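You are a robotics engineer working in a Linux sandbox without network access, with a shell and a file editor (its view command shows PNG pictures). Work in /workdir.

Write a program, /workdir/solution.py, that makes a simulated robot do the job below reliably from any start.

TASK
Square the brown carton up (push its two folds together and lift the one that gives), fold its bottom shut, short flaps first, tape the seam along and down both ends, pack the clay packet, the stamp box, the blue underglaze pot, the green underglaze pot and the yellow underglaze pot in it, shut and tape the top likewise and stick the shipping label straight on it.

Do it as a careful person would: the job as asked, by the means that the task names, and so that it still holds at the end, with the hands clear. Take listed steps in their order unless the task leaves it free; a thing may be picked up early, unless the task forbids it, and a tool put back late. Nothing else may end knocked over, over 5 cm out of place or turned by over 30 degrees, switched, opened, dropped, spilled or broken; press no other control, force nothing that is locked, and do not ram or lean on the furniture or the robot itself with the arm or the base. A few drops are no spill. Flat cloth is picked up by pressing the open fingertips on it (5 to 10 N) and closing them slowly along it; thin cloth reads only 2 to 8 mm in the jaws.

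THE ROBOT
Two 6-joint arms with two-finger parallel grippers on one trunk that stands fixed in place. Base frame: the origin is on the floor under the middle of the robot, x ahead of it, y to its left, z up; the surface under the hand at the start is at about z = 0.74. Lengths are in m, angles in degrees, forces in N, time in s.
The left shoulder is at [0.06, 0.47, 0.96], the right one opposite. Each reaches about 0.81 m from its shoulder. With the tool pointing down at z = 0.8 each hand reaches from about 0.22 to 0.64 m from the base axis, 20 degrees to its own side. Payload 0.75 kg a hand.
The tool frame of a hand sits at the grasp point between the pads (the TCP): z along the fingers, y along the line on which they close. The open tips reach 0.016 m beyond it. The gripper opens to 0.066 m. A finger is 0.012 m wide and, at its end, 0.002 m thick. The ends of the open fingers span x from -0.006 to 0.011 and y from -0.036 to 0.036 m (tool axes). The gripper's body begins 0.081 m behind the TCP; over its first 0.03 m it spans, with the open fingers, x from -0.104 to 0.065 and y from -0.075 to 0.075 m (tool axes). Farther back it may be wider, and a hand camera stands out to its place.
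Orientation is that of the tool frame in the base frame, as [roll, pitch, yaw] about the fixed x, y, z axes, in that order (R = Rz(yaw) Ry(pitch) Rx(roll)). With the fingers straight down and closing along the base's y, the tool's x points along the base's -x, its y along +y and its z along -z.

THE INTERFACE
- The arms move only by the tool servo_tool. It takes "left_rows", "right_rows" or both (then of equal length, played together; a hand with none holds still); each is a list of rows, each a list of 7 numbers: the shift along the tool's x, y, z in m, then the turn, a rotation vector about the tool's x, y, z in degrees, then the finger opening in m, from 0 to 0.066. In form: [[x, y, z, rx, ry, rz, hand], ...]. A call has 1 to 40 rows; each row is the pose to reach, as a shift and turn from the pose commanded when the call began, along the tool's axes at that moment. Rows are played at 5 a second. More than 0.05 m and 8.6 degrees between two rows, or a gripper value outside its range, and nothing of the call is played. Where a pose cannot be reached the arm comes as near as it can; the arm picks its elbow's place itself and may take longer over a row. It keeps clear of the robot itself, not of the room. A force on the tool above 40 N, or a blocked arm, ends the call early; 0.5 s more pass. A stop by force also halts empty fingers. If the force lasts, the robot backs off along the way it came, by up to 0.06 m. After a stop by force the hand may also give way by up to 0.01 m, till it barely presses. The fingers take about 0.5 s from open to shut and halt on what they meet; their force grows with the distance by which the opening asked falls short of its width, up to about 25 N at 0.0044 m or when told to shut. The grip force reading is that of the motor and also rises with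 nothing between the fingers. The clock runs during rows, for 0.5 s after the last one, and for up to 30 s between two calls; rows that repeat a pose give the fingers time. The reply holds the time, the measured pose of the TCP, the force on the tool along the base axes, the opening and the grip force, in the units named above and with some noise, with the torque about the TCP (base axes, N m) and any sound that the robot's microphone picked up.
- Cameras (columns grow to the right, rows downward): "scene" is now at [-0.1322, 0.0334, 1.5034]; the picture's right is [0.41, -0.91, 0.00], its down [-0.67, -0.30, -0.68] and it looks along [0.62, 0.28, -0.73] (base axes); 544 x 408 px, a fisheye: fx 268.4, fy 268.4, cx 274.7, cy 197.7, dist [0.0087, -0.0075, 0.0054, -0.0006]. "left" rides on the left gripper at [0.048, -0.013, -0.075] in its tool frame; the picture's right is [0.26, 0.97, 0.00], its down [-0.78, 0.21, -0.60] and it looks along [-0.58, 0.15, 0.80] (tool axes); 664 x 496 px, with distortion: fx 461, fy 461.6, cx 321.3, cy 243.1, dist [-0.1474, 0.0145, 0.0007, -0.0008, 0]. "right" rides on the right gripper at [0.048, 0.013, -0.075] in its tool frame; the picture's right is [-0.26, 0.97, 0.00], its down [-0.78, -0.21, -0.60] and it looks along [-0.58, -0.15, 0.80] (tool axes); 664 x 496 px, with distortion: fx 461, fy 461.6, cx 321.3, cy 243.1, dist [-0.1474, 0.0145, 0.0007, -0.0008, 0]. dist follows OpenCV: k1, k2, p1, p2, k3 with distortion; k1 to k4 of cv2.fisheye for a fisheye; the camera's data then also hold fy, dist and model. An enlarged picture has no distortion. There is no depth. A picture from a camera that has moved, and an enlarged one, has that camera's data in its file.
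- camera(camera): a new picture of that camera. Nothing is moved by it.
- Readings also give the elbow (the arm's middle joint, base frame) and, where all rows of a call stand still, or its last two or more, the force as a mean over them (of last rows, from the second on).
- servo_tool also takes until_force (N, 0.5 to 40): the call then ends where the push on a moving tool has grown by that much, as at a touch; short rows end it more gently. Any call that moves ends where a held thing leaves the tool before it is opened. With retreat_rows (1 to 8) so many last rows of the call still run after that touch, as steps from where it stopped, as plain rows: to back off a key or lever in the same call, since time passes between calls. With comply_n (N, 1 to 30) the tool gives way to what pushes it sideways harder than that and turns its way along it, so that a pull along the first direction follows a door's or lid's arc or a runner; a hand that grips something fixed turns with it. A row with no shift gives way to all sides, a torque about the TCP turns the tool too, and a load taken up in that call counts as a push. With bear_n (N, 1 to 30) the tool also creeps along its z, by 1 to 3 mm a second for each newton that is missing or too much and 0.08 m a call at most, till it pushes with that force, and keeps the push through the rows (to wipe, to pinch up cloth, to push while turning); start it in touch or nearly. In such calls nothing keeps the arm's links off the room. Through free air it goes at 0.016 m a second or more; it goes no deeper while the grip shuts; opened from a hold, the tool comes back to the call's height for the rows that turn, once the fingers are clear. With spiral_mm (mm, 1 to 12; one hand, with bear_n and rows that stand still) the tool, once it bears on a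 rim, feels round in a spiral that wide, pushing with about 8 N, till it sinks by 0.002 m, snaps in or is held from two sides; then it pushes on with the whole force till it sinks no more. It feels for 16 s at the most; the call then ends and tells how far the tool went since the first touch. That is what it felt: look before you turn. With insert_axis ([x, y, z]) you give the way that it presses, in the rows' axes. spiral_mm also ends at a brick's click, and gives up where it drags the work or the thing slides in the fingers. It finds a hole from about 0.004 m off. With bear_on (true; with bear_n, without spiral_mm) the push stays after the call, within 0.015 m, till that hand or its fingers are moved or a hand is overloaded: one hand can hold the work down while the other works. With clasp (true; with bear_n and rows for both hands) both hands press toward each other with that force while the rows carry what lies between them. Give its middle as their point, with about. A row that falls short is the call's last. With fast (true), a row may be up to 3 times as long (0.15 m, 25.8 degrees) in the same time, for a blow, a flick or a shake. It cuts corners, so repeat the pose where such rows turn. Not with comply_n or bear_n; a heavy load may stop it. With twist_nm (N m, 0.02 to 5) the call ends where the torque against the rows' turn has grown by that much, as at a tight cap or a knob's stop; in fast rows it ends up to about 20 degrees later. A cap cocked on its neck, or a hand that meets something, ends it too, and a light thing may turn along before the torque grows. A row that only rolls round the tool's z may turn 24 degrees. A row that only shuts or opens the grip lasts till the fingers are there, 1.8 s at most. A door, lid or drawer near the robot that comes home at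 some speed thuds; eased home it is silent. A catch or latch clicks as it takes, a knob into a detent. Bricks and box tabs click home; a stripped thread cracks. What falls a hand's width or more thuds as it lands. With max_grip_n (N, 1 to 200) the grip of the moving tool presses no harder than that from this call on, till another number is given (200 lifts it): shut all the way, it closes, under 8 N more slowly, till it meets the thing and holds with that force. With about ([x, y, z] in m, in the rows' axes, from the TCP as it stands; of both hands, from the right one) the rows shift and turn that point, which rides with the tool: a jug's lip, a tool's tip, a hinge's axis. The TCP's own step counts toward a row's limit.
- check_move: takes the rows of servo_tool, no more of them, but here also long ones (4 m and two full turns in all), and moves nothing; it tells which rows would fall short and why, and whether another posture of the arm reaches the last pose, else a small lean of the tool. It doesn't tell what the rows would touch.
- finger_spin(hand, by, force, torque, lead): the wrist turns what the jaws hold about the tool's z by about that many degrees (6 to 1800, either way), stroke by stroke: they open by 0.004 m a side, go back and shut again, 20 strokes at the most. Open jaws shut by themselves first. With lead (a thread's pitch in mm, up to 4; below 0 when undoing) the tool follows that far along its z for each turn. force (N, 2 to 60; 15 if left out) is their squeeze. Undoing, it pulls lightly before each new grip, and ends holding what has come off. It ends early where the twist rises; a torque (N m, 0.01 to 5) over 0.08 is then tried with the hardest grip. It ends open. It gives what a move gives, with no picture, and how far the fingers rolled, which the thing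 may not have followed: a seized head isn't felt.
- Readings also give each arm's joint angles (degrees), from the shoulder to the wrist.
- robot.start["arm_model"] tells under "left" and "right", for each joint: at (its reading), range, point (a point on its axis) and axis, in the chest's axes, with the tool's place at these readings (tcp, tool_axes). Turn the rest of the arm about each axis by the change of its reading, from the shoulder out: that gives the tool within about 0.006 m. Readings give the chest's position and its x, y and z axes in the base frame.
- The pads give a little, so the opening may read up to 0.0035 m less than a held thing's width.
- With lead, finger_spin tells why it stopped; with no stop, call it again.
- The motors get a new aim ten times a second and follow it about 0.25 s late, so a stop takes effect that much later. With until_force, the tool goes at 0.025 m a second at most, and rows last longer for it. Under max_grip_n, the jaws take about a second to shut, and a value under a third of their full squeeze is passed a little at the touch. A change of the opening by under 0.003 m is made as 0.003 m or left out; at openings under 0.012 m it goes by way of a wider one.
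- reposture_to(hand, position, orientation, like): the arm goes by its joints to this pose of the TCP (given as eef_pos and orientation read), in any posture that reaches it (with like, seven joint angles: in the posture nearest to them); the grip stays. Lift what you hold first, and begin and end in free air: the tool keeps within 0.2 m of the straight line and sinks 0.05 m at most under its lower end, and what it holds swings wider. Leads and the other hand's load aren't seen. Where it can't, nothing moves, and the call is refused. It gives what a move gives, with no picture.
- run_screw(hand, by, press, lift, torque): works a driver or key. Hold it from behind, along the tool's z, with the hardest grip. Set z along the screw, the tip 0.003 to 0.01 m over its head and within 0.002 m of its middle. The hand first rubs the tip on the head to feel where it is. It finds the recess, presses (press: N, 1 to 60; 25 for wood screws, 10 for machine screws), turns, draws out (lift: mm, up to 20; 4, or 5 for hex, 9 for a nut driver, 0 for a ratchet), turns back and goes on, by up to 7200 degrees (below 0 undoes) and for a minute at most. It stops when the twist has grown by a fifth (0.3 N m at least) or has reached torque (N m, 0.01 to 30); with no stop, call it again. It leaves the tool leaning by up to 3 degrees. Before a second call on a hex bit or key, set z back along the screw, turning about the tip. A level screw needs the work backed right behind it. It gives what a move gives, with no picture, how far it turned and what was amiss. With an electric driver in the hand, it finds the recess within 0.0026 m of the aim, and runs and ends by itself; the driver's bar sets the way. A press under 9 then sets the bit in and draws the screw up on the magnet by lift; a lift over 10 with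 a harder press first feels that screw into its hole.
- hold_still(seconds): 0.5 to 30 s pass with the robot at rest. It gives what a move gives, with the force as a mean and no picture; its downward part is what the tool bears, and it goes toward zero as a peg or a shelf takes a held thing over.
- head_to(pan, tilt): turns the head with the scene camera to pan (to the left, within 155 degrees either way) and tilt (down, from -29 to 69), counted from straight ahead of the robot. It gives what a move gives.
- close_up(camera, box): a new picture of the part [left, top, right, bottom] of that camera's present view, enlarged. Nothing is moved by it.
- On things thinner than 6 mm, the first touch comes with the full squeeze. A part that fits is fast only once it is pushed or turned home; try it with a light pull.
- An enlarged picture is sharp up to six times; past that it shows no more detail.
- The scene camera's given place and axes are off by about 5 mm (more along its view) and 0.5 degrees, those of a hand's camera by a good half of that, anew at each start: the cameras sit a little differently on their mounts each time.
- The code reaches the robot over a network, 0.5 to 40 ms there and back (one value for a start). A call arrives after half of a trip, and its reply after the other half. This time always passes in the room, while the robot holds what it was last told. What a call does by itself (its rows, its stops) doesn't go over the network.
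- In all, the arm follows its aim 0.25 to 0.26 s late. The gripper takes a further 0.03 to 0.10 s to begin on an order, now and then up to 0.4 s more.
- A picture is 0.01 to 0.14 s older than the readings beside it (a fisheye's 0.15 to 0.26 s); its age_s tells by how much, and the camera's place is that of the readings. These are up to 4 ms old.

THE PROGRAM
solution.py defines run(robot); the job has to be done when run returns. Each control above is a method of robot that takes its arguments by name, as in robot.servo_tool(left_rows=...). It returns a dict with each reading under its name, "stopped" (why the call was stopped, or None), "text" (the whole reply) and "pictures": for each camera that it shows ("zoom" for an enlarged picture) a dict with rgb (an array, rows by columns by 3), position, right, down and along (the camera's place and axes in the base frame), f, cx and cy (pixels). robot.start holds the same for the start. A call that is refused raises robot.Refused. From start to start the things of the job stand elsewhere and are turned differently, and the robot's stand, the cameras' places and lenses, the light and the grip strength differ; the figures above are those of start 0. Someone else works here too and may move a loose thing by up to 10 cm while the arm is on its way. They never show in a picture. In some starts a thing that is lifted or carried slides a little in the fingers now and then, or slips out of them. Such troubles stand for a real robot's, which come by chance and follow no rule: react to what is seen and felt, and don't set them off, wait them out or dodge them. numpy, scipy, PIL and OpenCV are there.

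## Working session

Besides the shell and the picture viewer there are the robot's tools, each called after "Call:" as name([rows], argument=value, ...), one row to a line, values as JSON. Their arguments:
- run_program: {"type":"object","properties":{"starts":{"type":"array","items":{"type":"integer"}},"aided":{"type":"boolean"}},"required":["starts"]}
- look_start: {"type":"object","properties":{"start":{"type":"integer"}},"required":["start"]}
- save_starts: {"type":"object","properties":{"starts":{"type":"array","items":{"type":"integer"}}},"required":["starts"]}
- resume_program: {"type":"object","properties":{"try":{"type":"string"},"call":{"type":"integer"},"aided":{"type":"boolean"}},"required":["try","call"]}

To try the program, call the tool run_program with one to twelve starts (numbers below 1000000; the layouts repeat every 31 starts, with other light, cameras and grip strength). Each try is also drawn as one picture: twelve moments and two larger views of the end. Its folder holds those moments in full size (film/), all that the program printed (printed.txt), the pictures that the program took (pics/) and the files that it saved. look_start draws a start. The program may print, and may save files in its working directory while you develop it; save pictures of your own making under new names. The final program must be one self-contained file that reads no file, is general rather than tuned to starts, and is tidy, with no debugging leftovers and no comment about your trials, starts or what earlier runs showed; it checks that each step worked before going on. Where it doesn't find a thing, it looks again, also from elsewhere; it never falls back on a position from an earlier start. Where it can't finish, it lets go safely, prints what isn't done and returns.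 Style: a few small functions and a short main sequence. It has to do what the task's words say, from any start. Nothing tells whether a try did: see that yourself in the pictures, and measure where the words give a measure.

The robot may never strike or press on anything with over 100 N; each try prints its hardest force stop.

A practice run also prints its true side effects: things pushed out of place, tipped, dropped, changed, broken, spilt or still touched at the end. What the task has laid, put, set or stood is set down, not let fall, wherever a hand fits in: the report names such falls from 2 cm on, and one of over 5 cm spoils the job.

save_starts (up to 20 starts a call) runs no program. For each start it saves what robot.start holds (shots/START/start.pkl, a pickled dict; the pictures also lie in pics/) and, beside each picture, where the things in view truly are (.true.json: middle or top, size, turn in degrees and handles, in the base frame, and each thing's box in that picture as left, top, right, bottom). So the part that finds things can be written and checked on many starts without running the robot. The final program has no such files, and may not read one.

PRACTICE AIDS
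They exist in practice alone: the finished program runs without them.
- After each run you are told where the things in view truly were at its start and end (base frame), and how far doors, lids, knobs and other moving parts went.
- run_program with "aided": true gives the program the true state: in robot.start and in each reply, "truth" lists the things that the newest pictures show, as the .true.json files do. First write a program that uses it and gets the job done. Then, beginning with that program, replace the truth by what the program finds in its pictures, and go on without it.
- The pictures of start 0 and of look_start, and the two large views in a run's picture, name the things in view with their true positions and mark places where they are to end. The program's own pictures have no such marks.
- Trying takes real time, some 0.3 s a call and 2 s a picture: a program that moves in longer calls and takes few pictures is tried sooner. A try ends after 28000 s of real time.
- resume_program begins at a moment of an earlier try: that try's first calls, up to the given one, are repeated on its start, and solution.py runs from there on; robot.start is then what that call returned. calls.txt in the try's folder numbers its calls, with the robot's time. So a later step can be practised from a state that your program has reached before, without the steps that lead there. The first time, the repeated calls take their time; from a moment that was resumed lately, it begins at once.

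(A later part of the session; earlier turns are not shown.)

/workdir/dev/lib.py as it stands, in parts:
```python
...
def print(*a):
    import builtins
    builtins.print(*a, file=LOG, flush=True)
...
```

View /workdir/tmp/m.png

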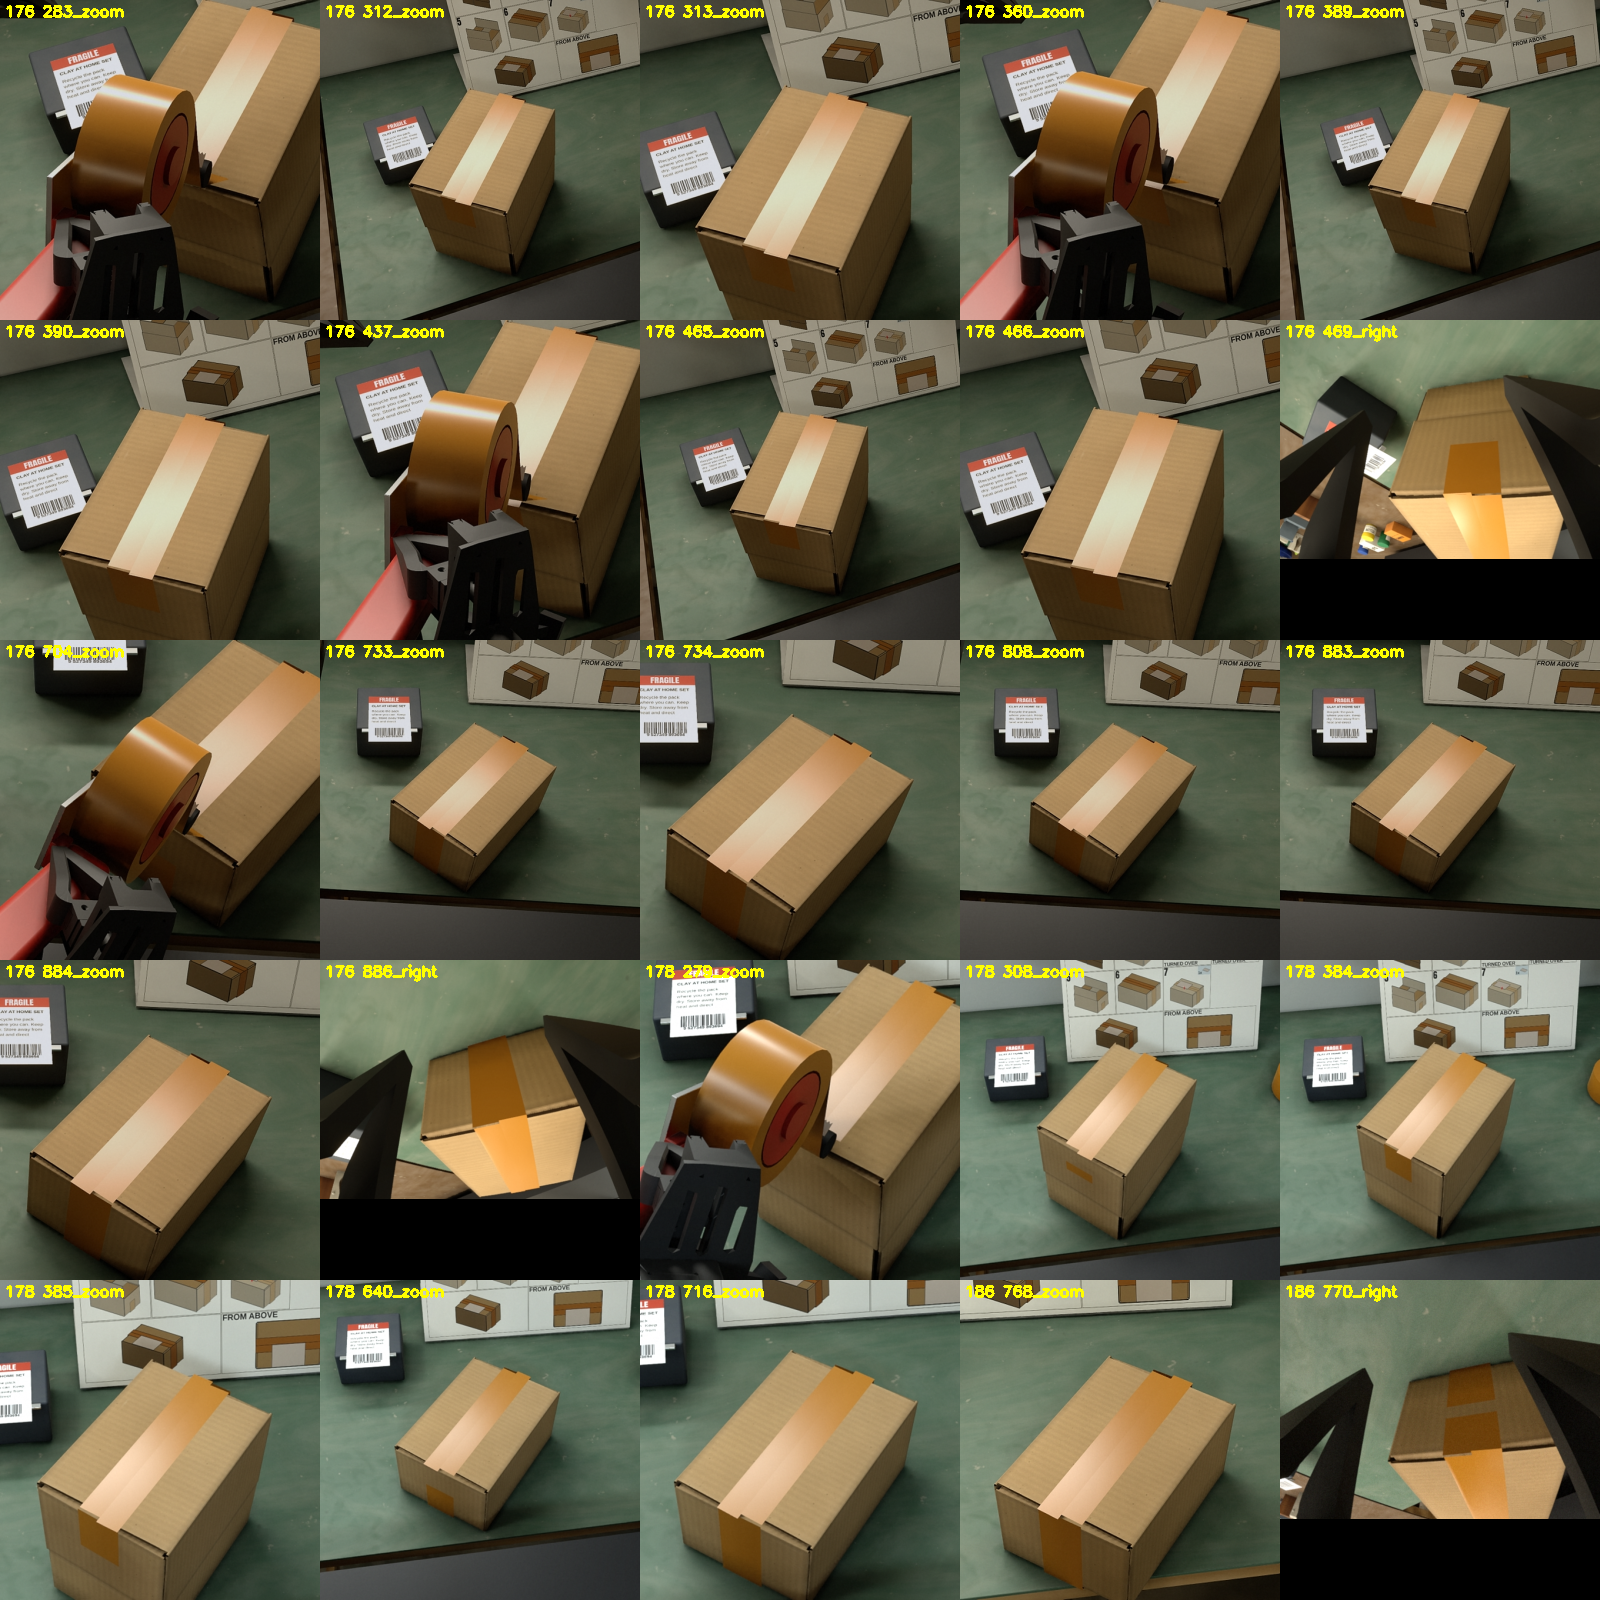

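```bash
cd /workdir; sed -n '/^def smooth/,/^def [a-z_]*(.*):$/p' dev/p1_sight.py | head -12; grep -n "^def \|^class " dev/p1_sight.py dev/p1_true.py | tr '\n' ' ' | cut -c1-2500; echo; sed -n '/^def stripe\|^def tape_width\|^def band/,/^def label\|^class /p' dev/p1_sight.py | head -5; awk '/^def find_held_gun/{f=1} f' dev/p1_sight.py | sed -n '18,95p'; ls tmp/*.py | tr '\n' ' '
```

```text
def smooth(picture):
    return cv2.GaussianBlur(picture['rgb'].astype(np.float32) / 255, (0, 0), 0.8)


def coloured(picture, colour):
dev/p1_sight.py:11:def line(a, b, count, face=Z, other=None): dev/p1_sight.py:16:def joined(*shapes): dev/p1_sight.py:20:def outline(corners, count): dev/p1_sight.py:27:def oblong(length, width, z, centre=ZERO): dev/p1_sight.py:31:def disc(radius, centre): dev/p1_sight.py:35:def walls(length, width, height, count): dev/p1_sight.py:43:def cuboid(length, width, height, count=6): dev/p1_sight.py:47:def hue_mask(picture, hues, saturations, values=(0.15, 2)): dev/p1_sight.py:53:def smooth(picture): dev/p1_sight.py:57:def coloured(picture, colour): dev/p1_sight.py:80:def sampled(picture, image, points): dev/p1_sight.py:87:def placed(vectors, yaws): dev/p1_sight.py:93:def contrast(picture, image, points, tangents, gap): dev/p1_sight.py:102:def features(picture, colour, hide_robot=True): dev/p1_sight.py:115:def rate(picture, image, shape, poses, gap): dev/p1_sight.py:123:def fit(picture, shape, colour, guesses, span, turn): dev/p1_sight.py:143:def blobs(picture, colour, z, least, most=1): dev/p1_sight.py:157:def calibration(picture): dev/p1_sight.py:177:def balanced(picture, gains): dev/p1_sight.py:182:def corrected(picture, shift, turn, gains): dev/p1_sight.py:198:def box_at(top, degrees, skew=0): dev/p1_sight.py:221:def packet(width, length, height, weight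, colour): dev/p1_sight.py:225:def standing_pot(colour): dev/p1_sight.py:229:def lying_pot(colour): dev/p1_sight.py:242:def from_above(picture, colour, xs, ys): dev/p1_sight.py:247:def find_table(picture): dev/p1_sight.py:255:def best_fit(picture, shape, colour, guesses, span, turn, least=0.45): dev/p1_sight.py:260:def find_flat(picture, near, left): dev/p1_sight.py:267:def find_label(picture): dev/p1_sight.py:272:def paper(picture): dev/p1_sight.py:281:def find_held_label(picture, corner, yaw): dev/p1_sight.py:289:def find_gun(picture): dev/p1_sight.py:298:def is_round(kind): dev/p1_sight.py:302:def fit_good(picture, kinds, guesses, span, expected=None): dev/p1_sight.py:312:def find_good(picture, kinds, allowed): dev/p1_sight.py:319:def carton_faces(foot, t, s, up, height, flaps): dev/p1_sight.py:331:def standing(z, numbers): dev/p1_sight.py:337:def lying(numbers): dev/p1_sight.py:345:def in_view(picture, faces, points): dev/p1_sight.py:353:def edge_fit(picture, image, faces, gap): dev/p1_sight.py:365:def outline_fit(picture, image, faces): dev/p1_sight.py:378:def refined(score, guess, spread): dev/p1_sight.py:389:def fit_carton(picture, faces_of, guess, spread): dev/p1_sight.py:401:def fit_held(picture, shape


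SPOKES = np.array([heading(a) for a in range(0, 360, 20)])


def roller_shift(picture, guess, axes):
    """How far the gun's roller is from the guess, going by its black end."""
    dark, spokes = np.clip((0.337 - smooth(picture).max(axis=-1)) * 6, 0, 1), SPOKES @ axes.T
    end = guess + np.outer(np.where(spokes @ (guess - picture['position']) > 0, 0.028, 0.024), axes @ Z)
    return patch_shift(picture, dark, [end + spokes * 0.005, end + spokes * 0.01], end + spokes * 0.015)


def hub_shift(picture, guess, axes):
    """The same, going by the hub, which is redder than the tape round it."""
    hue, saturation, _ = cv2.split(cv2.cvtColor(smooth(picture), cv2.COLOR_RGB2HSV))
    red = np.clip((29 - abs(wrap(hue))) / 9, 0, 1) * (saturation > 0.4)
    hub, spokes = guess + axes @ (HUB - ROLLER + Z * 0.027), SPOKES @ axes.T
    return patch_shift(picture, red, [hub + spokes * 0.018, hub + spokes * 0.032], hub + spokes * 0.046)


def tape_shows(picture, box):
    """Whether the seam and its line down the near wall differ in colour from the card beside them."""
    lab = cv2.cvtColor(smooth(picture), cv2.COLOR_RGB2Lab)

    def differences(points):
        on, beside = (sampled(picture, lab, points[:, None] + np.outer(offsets, box.s)).mean(axis=1) for offsets in ((-0.012, 0, 0.012), (-0.045, 0.045)))
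        return np.linalg.norm(on - beside, axis=1)

    seam = differences(box.top + np.outer(np.linspace(-0.09, 0.09, 10), box.t))
    wall = differences(box.top + box.t * (LENGTH / 2 + BOARD) - np.outer((0.012, 0.02, 0.028, 0.036), Z))
    log('   shows', ii(seam), ii(wall))
    return np.mean(seam > 6) > 0.75 and wall.min() > 8


def far_tape_shows(picture, box):
    """Whether a band of deeper colour than the card runs down the far wall, near its middle."""
    saturation = cv2.cvtColor(smooth(picture), cv2.COLOR_RGB2HSV)[..., 1]
    middle = box.top - box.t * (LENGTH / 2 + BOARD) - np.outer((0.015, 0.025, 0.035), Z)
    across = sampled(picture, saturation, middle[:, None] + np.outer(np.linspace(-0.048, 0.048, 9), box.s))
    deeper = across[:, 3:6] - np.maximum(across[:, :3], across[:, 6:])
    log('   far', ii(deeper.min(axis=0) * 100))
    return deeper.min(axis=0).max() > 0.1


def find_tube(picture, guess, spread):
    for least in (spread, vec(0.025, 0.025, 10, 20), vec(0.04, 0.08, 10, 25)):
        numbers, score = fit_carton(picture, lying, vec(*guess.p[:2], *guess[1:]), np.maximum(spread, least))
        if score > 0.045:
            return Tube(level(numbers, TABLE), *numbers[2:])


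def find_box(picture, guess):
    """The carton as it is expected; where that fits badly, with its flaps at other angles or farther off."""
    z, best, highest = guess.top[2], None, 0.018
    for spread in (vec(0.012, 0.012, 5, 5, *[8] * 4), vec(0.012, 0.012, 5, 5, *[30] * 4), vec(0.04, 0.04, 14, 8, *[15] * 4)):
        numbers, score = fit_carton(picture, partial(standing, z), vec(*guess.top[:2], azimuth(guess.t), 0, *guess.flaps), spread)
        log('   score', round(score, 3), ii(numbers[4:]))
        if score > highest:
            best, highest = box_at(level(numbers, z), *numbers[2:4])._replace(flaps=numbers[4:]), score + 0.003
        if highest > 0.075:
            break
    return best


# A thing on the table that hands and carton are to stay clear of; its length lies along yaw.
Block = namedtuple('Block', 'p yaw length width height')


def clearance(points, blocks):
    """The least distance of the points from the blocks; below zero inside."""
    least = 1
    for block in blocks:
        local = (np.reshape(points, (-1, 3)) - level(block.p, TABLE)) @ rot(Z, block.yaw)
        q = abs(local) - (block.length / 2, block.width / 2, block.height)
        least = min(least, np.min(np.linalg.norm(np.maximum(q, 0), axis=1) + np.minimum(q.max(axis=1), 0)))
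    return least


class Bench:
tmp/all_old.py tmp/cal.py tmp/cb.py tmp/cs.py tmp/cs2.py tmp/cs3.py tmp/cs4.py tmp/dj.py tmp/ds.py tmp/e.py tmp/ed.py tmp/final.py tmp/fit.py tmp/fs.py tmp/fv.py tmp/fz.py tmp/gb.py tmp/gb2.py tmp/gb3.py tmp/gd.py tmp/gf.py tmp/gf2.py tmp/gf3.py tmp/gf4.py tmp/gs.py tmp/gs2.py tmp/gs3.py tmp/gs4.py tmp/hc.py tmp/hg.py tmp/hg2.py tmp/hop.py tmp/hop2.py tmp/ik.py tmp/insp_tail.py tmp/lag.py tmp/lay.py tmp/lb.py tmp/lk.py tmp/ln.py tmp/lp.py tmp/mv.py tmp/ne.py tmp/nw.py tmp/ov.py tmp/pe.py tmp/pk.py tmp/qs.py tmp/r1.py tmp/ra.py tmp/rb.py tmp/rc.py tmp/rd.py tmp/rg.py tmp/rg2.py tmp/rg3.py tmp/st.py tmp/t.py tmp/t1.py tmp/t2.py tmp/tb.py tmp/tc.py tmp/tg.py tmp/tl.py tmp/top.py tmp/tp.py tmp/tq.py tmp/tr.py tmp/ts.py tmp/tu.py tmp/tv.py tmp/v1.py tmp/v2.py tmp/v3.py tmp/v4.py tmp/v5.py tmp/v6.py tmp/ws.py tmp/yl.py tmp/yl2.py 
```

```bash
cd /workdir; cat tmp/ts.py; sed -n 157,186p dev/p1_sight.py; cat runs/173_start176/pics/313_zoom.json | head -c 700; echo; ls runs/173_start176/pics | head -8; grep -h "   shows" runs/1[3-6]?_start*/log.txt | awk '{print $3}' | python3 -c "
import sys,numpy as np
v=sorted(min(map(int,l.split(','))) for l in sys.stdin); print(len(v),v[:45],np.median(v))"; grep -h "   shows" runs/1[3-6]?_start*/log.txt | awk '{print $2}' | python3 -c "
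import sys,numpy as np
v=sorted(sorted(map(int,l.split(',')))[2] for l in sys.stdin); print(len(v),v[:45],np.median(v))"; grep -h "   far" runs/1[3-6]?_start*/log.txt | awk '{print $2}' | python3 -c "
import sys,numpy as np
v=sorted(max(map(int,l.split(','))) for l in sys.stdin); print(len(v),v[:45],np.median(v))"
```

```text
import sys; sys.path.insert(0,'tmp')
from tq import *
SIG=vec(1.2,.4,.4,3,1.5,1.5,3,3,3,.3,.3,.3)
def camera(a,p,q,x):
    (p0,R0),(p1,R1)=a.chain(q)[:2],a.chain(q+x[:6])[:2]
    return corrected_pose(p,p1+R1@(R0.T@(p['position']-p0)+x[6:9]/1000)-p['position'],R1@turned(x[9:12])@R0.T)
def corrected_pose(p,s,Q): return dict(p,position=p['position']+s,**{k:Q@p[k] for k in('right','down','along')})
def marks(a,shots,goods,x,span):
    M=[]
    for k,(p,q) in enumerate(shots):
        c=camera(a,p,q,x)
        for i,g in enumerate(goods):
            s=fit_good(c,[g.kind],[g],span,g.kind)
            if s: M.append((k,i,project(c,level(s.p,TABLE+g.kind.height))[0],s.score))
    return M
def lsq(a,shots,goods,M,ns=1.5,px=1):
    tops=np.array([level(g.p,TABLE+g.kind.height) for g in goods])
    def res(v):
        x=v[:12]*SIG; P=tops+v[12:].reshape(-1,2)@[X,Y]*ns/1000; U={k:project(camera(a,*shots[k],x),P) for k in {m[0] for m in M}}
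        return np.r_[np.concatenate([U[k][i]-u for k,i,u,_ in M])/px,v*.7]
    v=np.zeros(12+2*len(goods)); v=least_squares(res,v,loss='soft_l1').x; s=least_squares(res,v,loss='cauchy',f_scale=1.5); return s.x[:12]*SIG,s.fun[:2*len(M)].reshape(-1,2)
def jobq(side):
    if not hasattr(jobq,'c'):
        f=open('runs/125_start9/state.pkl','rb'); jobq.c=[]
        while 1:
            try: jobq.c.append(pickle.load(f))
            except EOFError: break
    return [s[side]['q'] for s in jobq.c if s[side]['p'][2]<.92][::5]
def err(a,side,x,ref):
    E=np.array([np.r_[(a.chain(q+x[:6])[0]-a.chain(q+ref[:6])[0])*1000,rotvec(a.chain(q+x[:6])[1]@a.chain(q+ref[:6])[1].T)] for q in jobq(side)]); return np.sqrt((E**2).mean(0))
def goods_of(d):
    f=open(d+'/state.pkl','rb')
    while 1:
        st=pickle.load(f)
        if st['bench']: return [Good(*v[:3],GOODS[n][0]) for n,v in st['bench']['goods'].items()]
def one(k):
    d='runs/126_'+k[0]; a=arm_of(k[1]); shots=[(pic(r),r['arms'][a.sign<0][3]) for r in recs(d) if r['cam']==k[1]][1:]; goods=goods_of(d)
    x,_=lsq(a,shots,goods,marks(a,shots[:8],goods,np.zeros(12),.04)); M=marks(a,shots,goods,x,.012)
    return [(dict(p,rgb=None),q) for p,q in shots],[tuple(g[:3])+(tuple(g.kind[:6]),) for g in goods],M,x
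if __name__=='__main__':
    from multiprocessing import Pool
    cv2.setNumThreads(1)
    with Pool(2) as pool: O=dict(zip(D,pool.map(one,list(D))))
    pickle.dump(O,open('tmp/ts.pkl','wb'))
    for k,(shots,goods,M,x0) in O.items():
        a=arm_of(k[1]); goods=[Good(*g[:3],Kind(*g[3],None)) for g in goods]; ref=fitm(k,['off','cam'])[0]; x,r=lsq(a,shots,goods,M)
        print(k,len(M),'px',np.median(abs(r)).round(2),np.percentile(abs(r),90).round(1),'none',err(a,k[1],x*0,ref),'all',err(a,k[1],x,ref),'coarse8',err(a,k[1],x0,ref)[:3]); print('     ',x,ref[:9])
def calibration(picture):
    """The shift, the turn and the colour gains that make the plate in the picture look as it is."""
    points, tangents, _, _ = joined(*(line(PLATE[i], PLATE[(i + 1) % 4], n) for i, n in enumerate((25, 40, 25, 60))))
    image = cv2.cvtColor(smooth(picture), cv2.COLOR_RGB2Lab)
    out, offsets, arms = np.cross(tangents, Z), np.linspace(-0.025, 0.025, 101), points - picture['position']
    profiles = np.mean([sampled(picture, image, (points + tangents * along)[:, None] + out[:, None] * offsets[:, None])
                        for along in np.linspace(-0.012, 0.012, 9)], axis=0)
    profiles = cv2.GaussianBlur(profiles, (9, 1), 2)
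    steps = np.linalg.norm(profiles[:, 4:] - profiles[:, :-4], axis=-1)
    peaks = (steps[:, 1:-1] > 1.3) & (steps[:, 1:-1] >= steps[:, 2:]) & (steps[:, 1:-1] >= steps[:, :-2])
    misses = offsets[3:-3][peaks.argmax(axis=1)]
    normals = np.cross(tangents, arms)
    normals /= np.sum(normals * out, axis=1, keepdims=True)
    rows = np.hstack([normals * 0.005, np.cross(arms, normals) * np.radians(0.5)])
    good = (profiles[..., 0].min(axis=1) > 0) & peaks.any(axis=1)
    error = least_squares(lambda e: np.r_[(rows @ e + misses)[good] / 0.001, e * 0.7], np.zeros(6), loss='cauchy').x
    grey = np.median(sampled(picture, smooth(picture), outline(oblong(0.14, 0.5, 0.833, X * 0.1), 12).body[None])[0], axis=0)
    return error[:3] * 0.005, turned(error[3:] * 0.5), np.float32(grey.mean() / grey)


def balanced(picture, gains):
    glare = np.clip((picture['rgb'].astype(np.float32) - 215) / 40, 0, 1)
    return dict(picture, rgb=np.minimum(picture['rgb'] * (gains + (np.maximum(gains, 1) - gains) * glare), 255))


def corrected(picture, shift, turn, gains):
    return repositioned(balanced(picture, gains), picture['position'] + shift, turn)


# ---------------------------------------------------------------- finding the things
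{"position": [-0.1363, -0.0257, 1.494], "right": [-0.3422, -0.9396, 0.0], "down": [-0.7606, 0.277, -0.5872], "along": [0.5517, -0.2009, -0.8094], "f": 1225.6, "cx": 466.9, "cy": 422.8, "age_s": 0.174}
000_left.json
000_left.png
000_right.json
000_right.png
000_scene.json
000_scene.png
004_scene.json
004_scene.png
220 [0, 0, 0, 0, 0, 0, 1, 1, 1, 2, 2, 3, 4, 12, 12, 12, 13, 13, 13, 13, 13, 13, 13, 13, 13, 13, 13, 13, 13, 13, 13, 13, 14, 14, 14, 14, 14, 14, 14, 14, 14, 14, 14, 14, 14] 16.0
220 [8, 8, 9, 9, 9, 9, 9, 9, 9, 9, 10, 10, 10, 10, 10, 10, 10, 10, 10, 10, 10, 10, 10, 10, 10, 10, 10, 10, 10, 11, 11, 11, 11, 11, 11, 11, 11, 11, 11, 11, 11, 11, 11, 11, 11] 13.0
129 [0, 24, 24, 25, 25, 25, 25, 27, 28, 28, 28, 28, 28, 29, 29, 29, 30, 30, 30, 30, 30, 30, 30, 30, 31, 31, 31, 31, 31, 31, 31, 31, 31, 31, 31, 31, 31, 31, 31, 31, 31, 32, 32, 32, 32] 32.0
```

```bash
cd /workdir && cmp solution.py dev/old/final_r173.py && echo same && wc solution.py && grep -n "def tape_shows" -A32 dev/p1_sight.py
```

```text
same
  2340  14379 111630 solution.py
454:def tape_shows(picture, box):
455-    """Whether the seam and its line down the near wall differ in colour from the card beside them."""
456-    lab = cv2.cvtColor(smooth(picture), cv2.COLOR_RGB2Lab)
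457-
458-    def differences(points):
459-        on, beside = (sampled(picture, lab, points[:, None] + np.outer(offsets, box.s)).mean(axis=1) for offsets in ((-0.012, 0, 0.012), (-0.045, 0.045)))
460-        return np.linalg.norm(on - beside, axis=1)
461-
462-    seam = differences(box.top + np.outer(np.linspace(-0.09, 0.09, 10), box.t))
463-    wall = differences(box.top + box.t * (LENGTH / 2 + BOARD) - np.outer((0.012, 0.02, 0.028, 0.036), Z))
464-    log('   shows', ii(seam), ii(wall))
465-    return np.mean(seam > 6) > 0.75 and wall.min() > 8
466-
467-
468-def far_tape_shows(picture, box):
469-    """Whether a band of deeper colour than the card runs down the far wall, near its middle."""
470-    saturation = cv2.cvtColor(smooth(picture), cv2.COLOR_RGB2HSV)[..., 1]
471-    middle = box.top - box.t * (LENGTH / 2 + BOARD) - np.outer((0.015, 0.025, 0.035), Z)
472-    across = sampled(picture, saturation, middle[:, None] + np.outer(np.linspace(-0.048, 0.048, 9), box.s))
473-    deeper = across[:, 3:6] - np.maximum(across[:, :3], across[:, 6:])
474-    log('   far', ii(deeper.min(axis=0) * 100))
475-    return deeper.min(axis=0).max() > 0.1
476-
477-
478-def find_tube(picture, guess, spread):
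479-    for least in (spread, vec(0.025, 0.025, 10, 20), vec(0.04, 0.08, 10, 25)):
480-        numbers, score = fit_carton(picture, lying, vec(*guess.p[:2], *guess[1:]), np.maximum(spread, least))
481-        if score > 0.045:
482-            return Tube(level(numbers, TABLE), *numbers[2:])
483-
484-
485-def find_box(picture, guess):
486-    """The carton as it is expected; where that fits badly, with its flaps at other angles or farther off."""
```

```bash
cd /workdir && ls runs | tail -20 && cat tmp/fs.py && cat tmp/fv.py
```

```text
165_start160
166_start160
167_start160
168_start160
169_start172
170_start167
171_start172
172_start172
173_start175
173_start176
173_start177
173_start178
173_start179
173_start180
173_start181
173_start182
173_start183
173_start184
173_start185
173_start186
import sys,glob,cv2,numpy as np,os
# fs.py SIZE COLS RUN_start:a-b ...  : pictures of a final run by number
S,C=int(sys.argv[1]),int(sys.argv[2]); ims=[]
for a in sys.argv[3:]:
    d,rs=a.split(':'); d=glob.glob(f'runs/{d}')[0]
    fs=sorted(glob.glob(d+'/pics/*.png'),key=lambda f:int(os.path.basename(f).split('_')[0]))
    for r in rs.split(','):
        lo,hi=int(r.split('-')[0]),int(r.split('-')[-1])
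        for f in fs:
            if lo<=int(os.path.basename(f).split('_')[0])<=hi:
                i=cv2.imread(f); k=S/max(i.shape[:2]); i=cv2.resize(i,None,fx=k,fy=k,interpolation=cv2.INTER_AREA)[:S,:S]
                ims.append(cv2.putText(i.copy(),d[-3:]+' '+os.path.basename(f)[:-4],(4,16),0,.5,(0,255,255),2))
H=max(i.shape[0] for i in ims); ims=[np.pad(i,((0,H-i.shape[0]),(0,S-i.shape[1]),(0,0))) for i in ims]; ims+=[ims[0]*0]*(-len(ims)%C)
cv2.imwrite('tmp/m.png',np.vstack([np.hstack(ims[i:i+C]) for i in range(0,len(ims),C)]))
import sys,glob,cv2,numpy as np,os
# fv.py RUN SIZE which : b bottom tape, f bottom far end, p packed, g top far end, e end
S=int(sys.argv[2]) if len(sys.argv)>2 else 266; which=sys.argv[3] if len(sys.argv)>3 else 'bfpg'; ims=[]
for d in sorted(glob.glob(f'runs/{sys.argv[1]}_*')):
    fs=sorted(glob.glob(d+'/pics/*.png'),key=lambda f:int(os.path.basename(f).split('_')[0]))
    n=[int(os.path.basename(f).split('_')[0]) for f in fs]
    pick={}
    L=[i for i,f in enumerate(fs) if '_left' in f][-1]
    R=[i for i,f in enumerate(fs) if '_right' in f and n[i]>230]
    r1=[i for i in R if i<L]; r2=[i for i in R if i>L]
    if r1: pick['b']=(r1[-1]-1,(0,0,1,1)); pick['f']=(r1[-1],(0,0,1,1))
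    if r2: pick['g']=(r2[-1],(0,0,1,1))
    if L+3<len(fs): pick['p']=(L+3,(.15,.12,.85,.82))
    if L+2<len(fs): pick['s']=(L+2,(.1,.25,.9,.8))
    pick['e']=(len(fs)-1,(0,0,1,1))
    for w in which:
        if w not in pick: ims.append(np.zeros((S,S,3),np.uint8)); continue
        i,c=pick[w]; im=cv2.imread(fs[i]); h,w_=im.shape[:2]; im=im[int(h*c[1]):int(h*c[3]),int(w_*c[0]):int(w_*c[2])]
        im=cv2.resize(im,(S,S),interpolation=cv2.INTER_AREA)
        ims.append(cv2.putText(im,d.split('start')[1]+' '+str(n[i]),(4,16),0,.5,(0,255,255),2))
C=1600//S; ims+=[ims[0]*0]*(-len(ims)%C)
cv2.imwrite('tmp/m.png',np.vstack([np.hstack(ims[i:i+C]) for i in range(0,len(ims),C)]))
```

```bash
cd /workdir && python3 tmp/fs.py 520 3 173_start176:313,390,466,734,884 173_start175:313 && grep -n "tape_shows" -B25 -A14 dev/p4_tape.py | sed -n 1,110p
```

```text
290-            roller = Roller(bot, box)
291-            if roller.hangs_well():
292-                return roll_tape(roller)
293-        finally:
294-            if bot.right.weight and bot.right.width > 0.015:
295-                put_gun_back(bot, bench, bench.gun_home)
296-    raise Failure('the tape gun does not stay in the hand')
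297-
298-
299-def tape(bot, bench):
300-    """The gun's home is where it lay or where someone has moved it to, within easy reach; not where it has fallen."""
301-    last, gun = bench.gun, bench.see_gun()
302-    home = gun if last and norm(last.p - gun.p) > 0.025 else bench.gun_home
303-    out = level(home.p - bot.right.shoulder)
304-    bench.gun_home = home._replace(p=home.p - unit(out) * max(0, norm(out) - 0.56))
305-    try:
306-        return stroke(bot, bench)
307-    except Dropped:
308-        bench.gun = None
309-        let_go(bot, bot.right, OPEN, BOTTOM_UP + 0.15)
310-        raise Blocked('the tape gun slips out of the hand') from None
311-
312-
313-def is_taped(bot, box):
314-    """Whether the long flaps lie shut under tape that runs down both ends. The hand's camera looks at the far one."""
315:    if min(box.flaps[::2]) < 78 or not tape_shows(bot.zoom(box.top, 0.16), box):
316-        return False
317-    right, axes = bot.right, frame(sloped(box.t, 80), x=-box.t)
318-    bot.swing({right: right.touch(box.top - box.t * 0.21 + Z * 0.03, axes, OPEN, ZERO)})
319:    return far_tape_shows(bot.picture(right), box)
320-
321-
322-def seal(bot, bench):
323-    """Shut the long flaps and tape them, till a whole strip holds them."""
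324-    for strips in range(1, 5):
325-        slide_to(bot, bench, bench.station(bench.box.top[2]))
326-        shut_long_flaps(bot, bench)
327-        whole, box = tape(bot, bench), bench.see_box(90, 90)
328-        if (whole or strips > 2) and is_taped(bot, box):
329-            return
330-    raise Failure('the tape does not hold')
```

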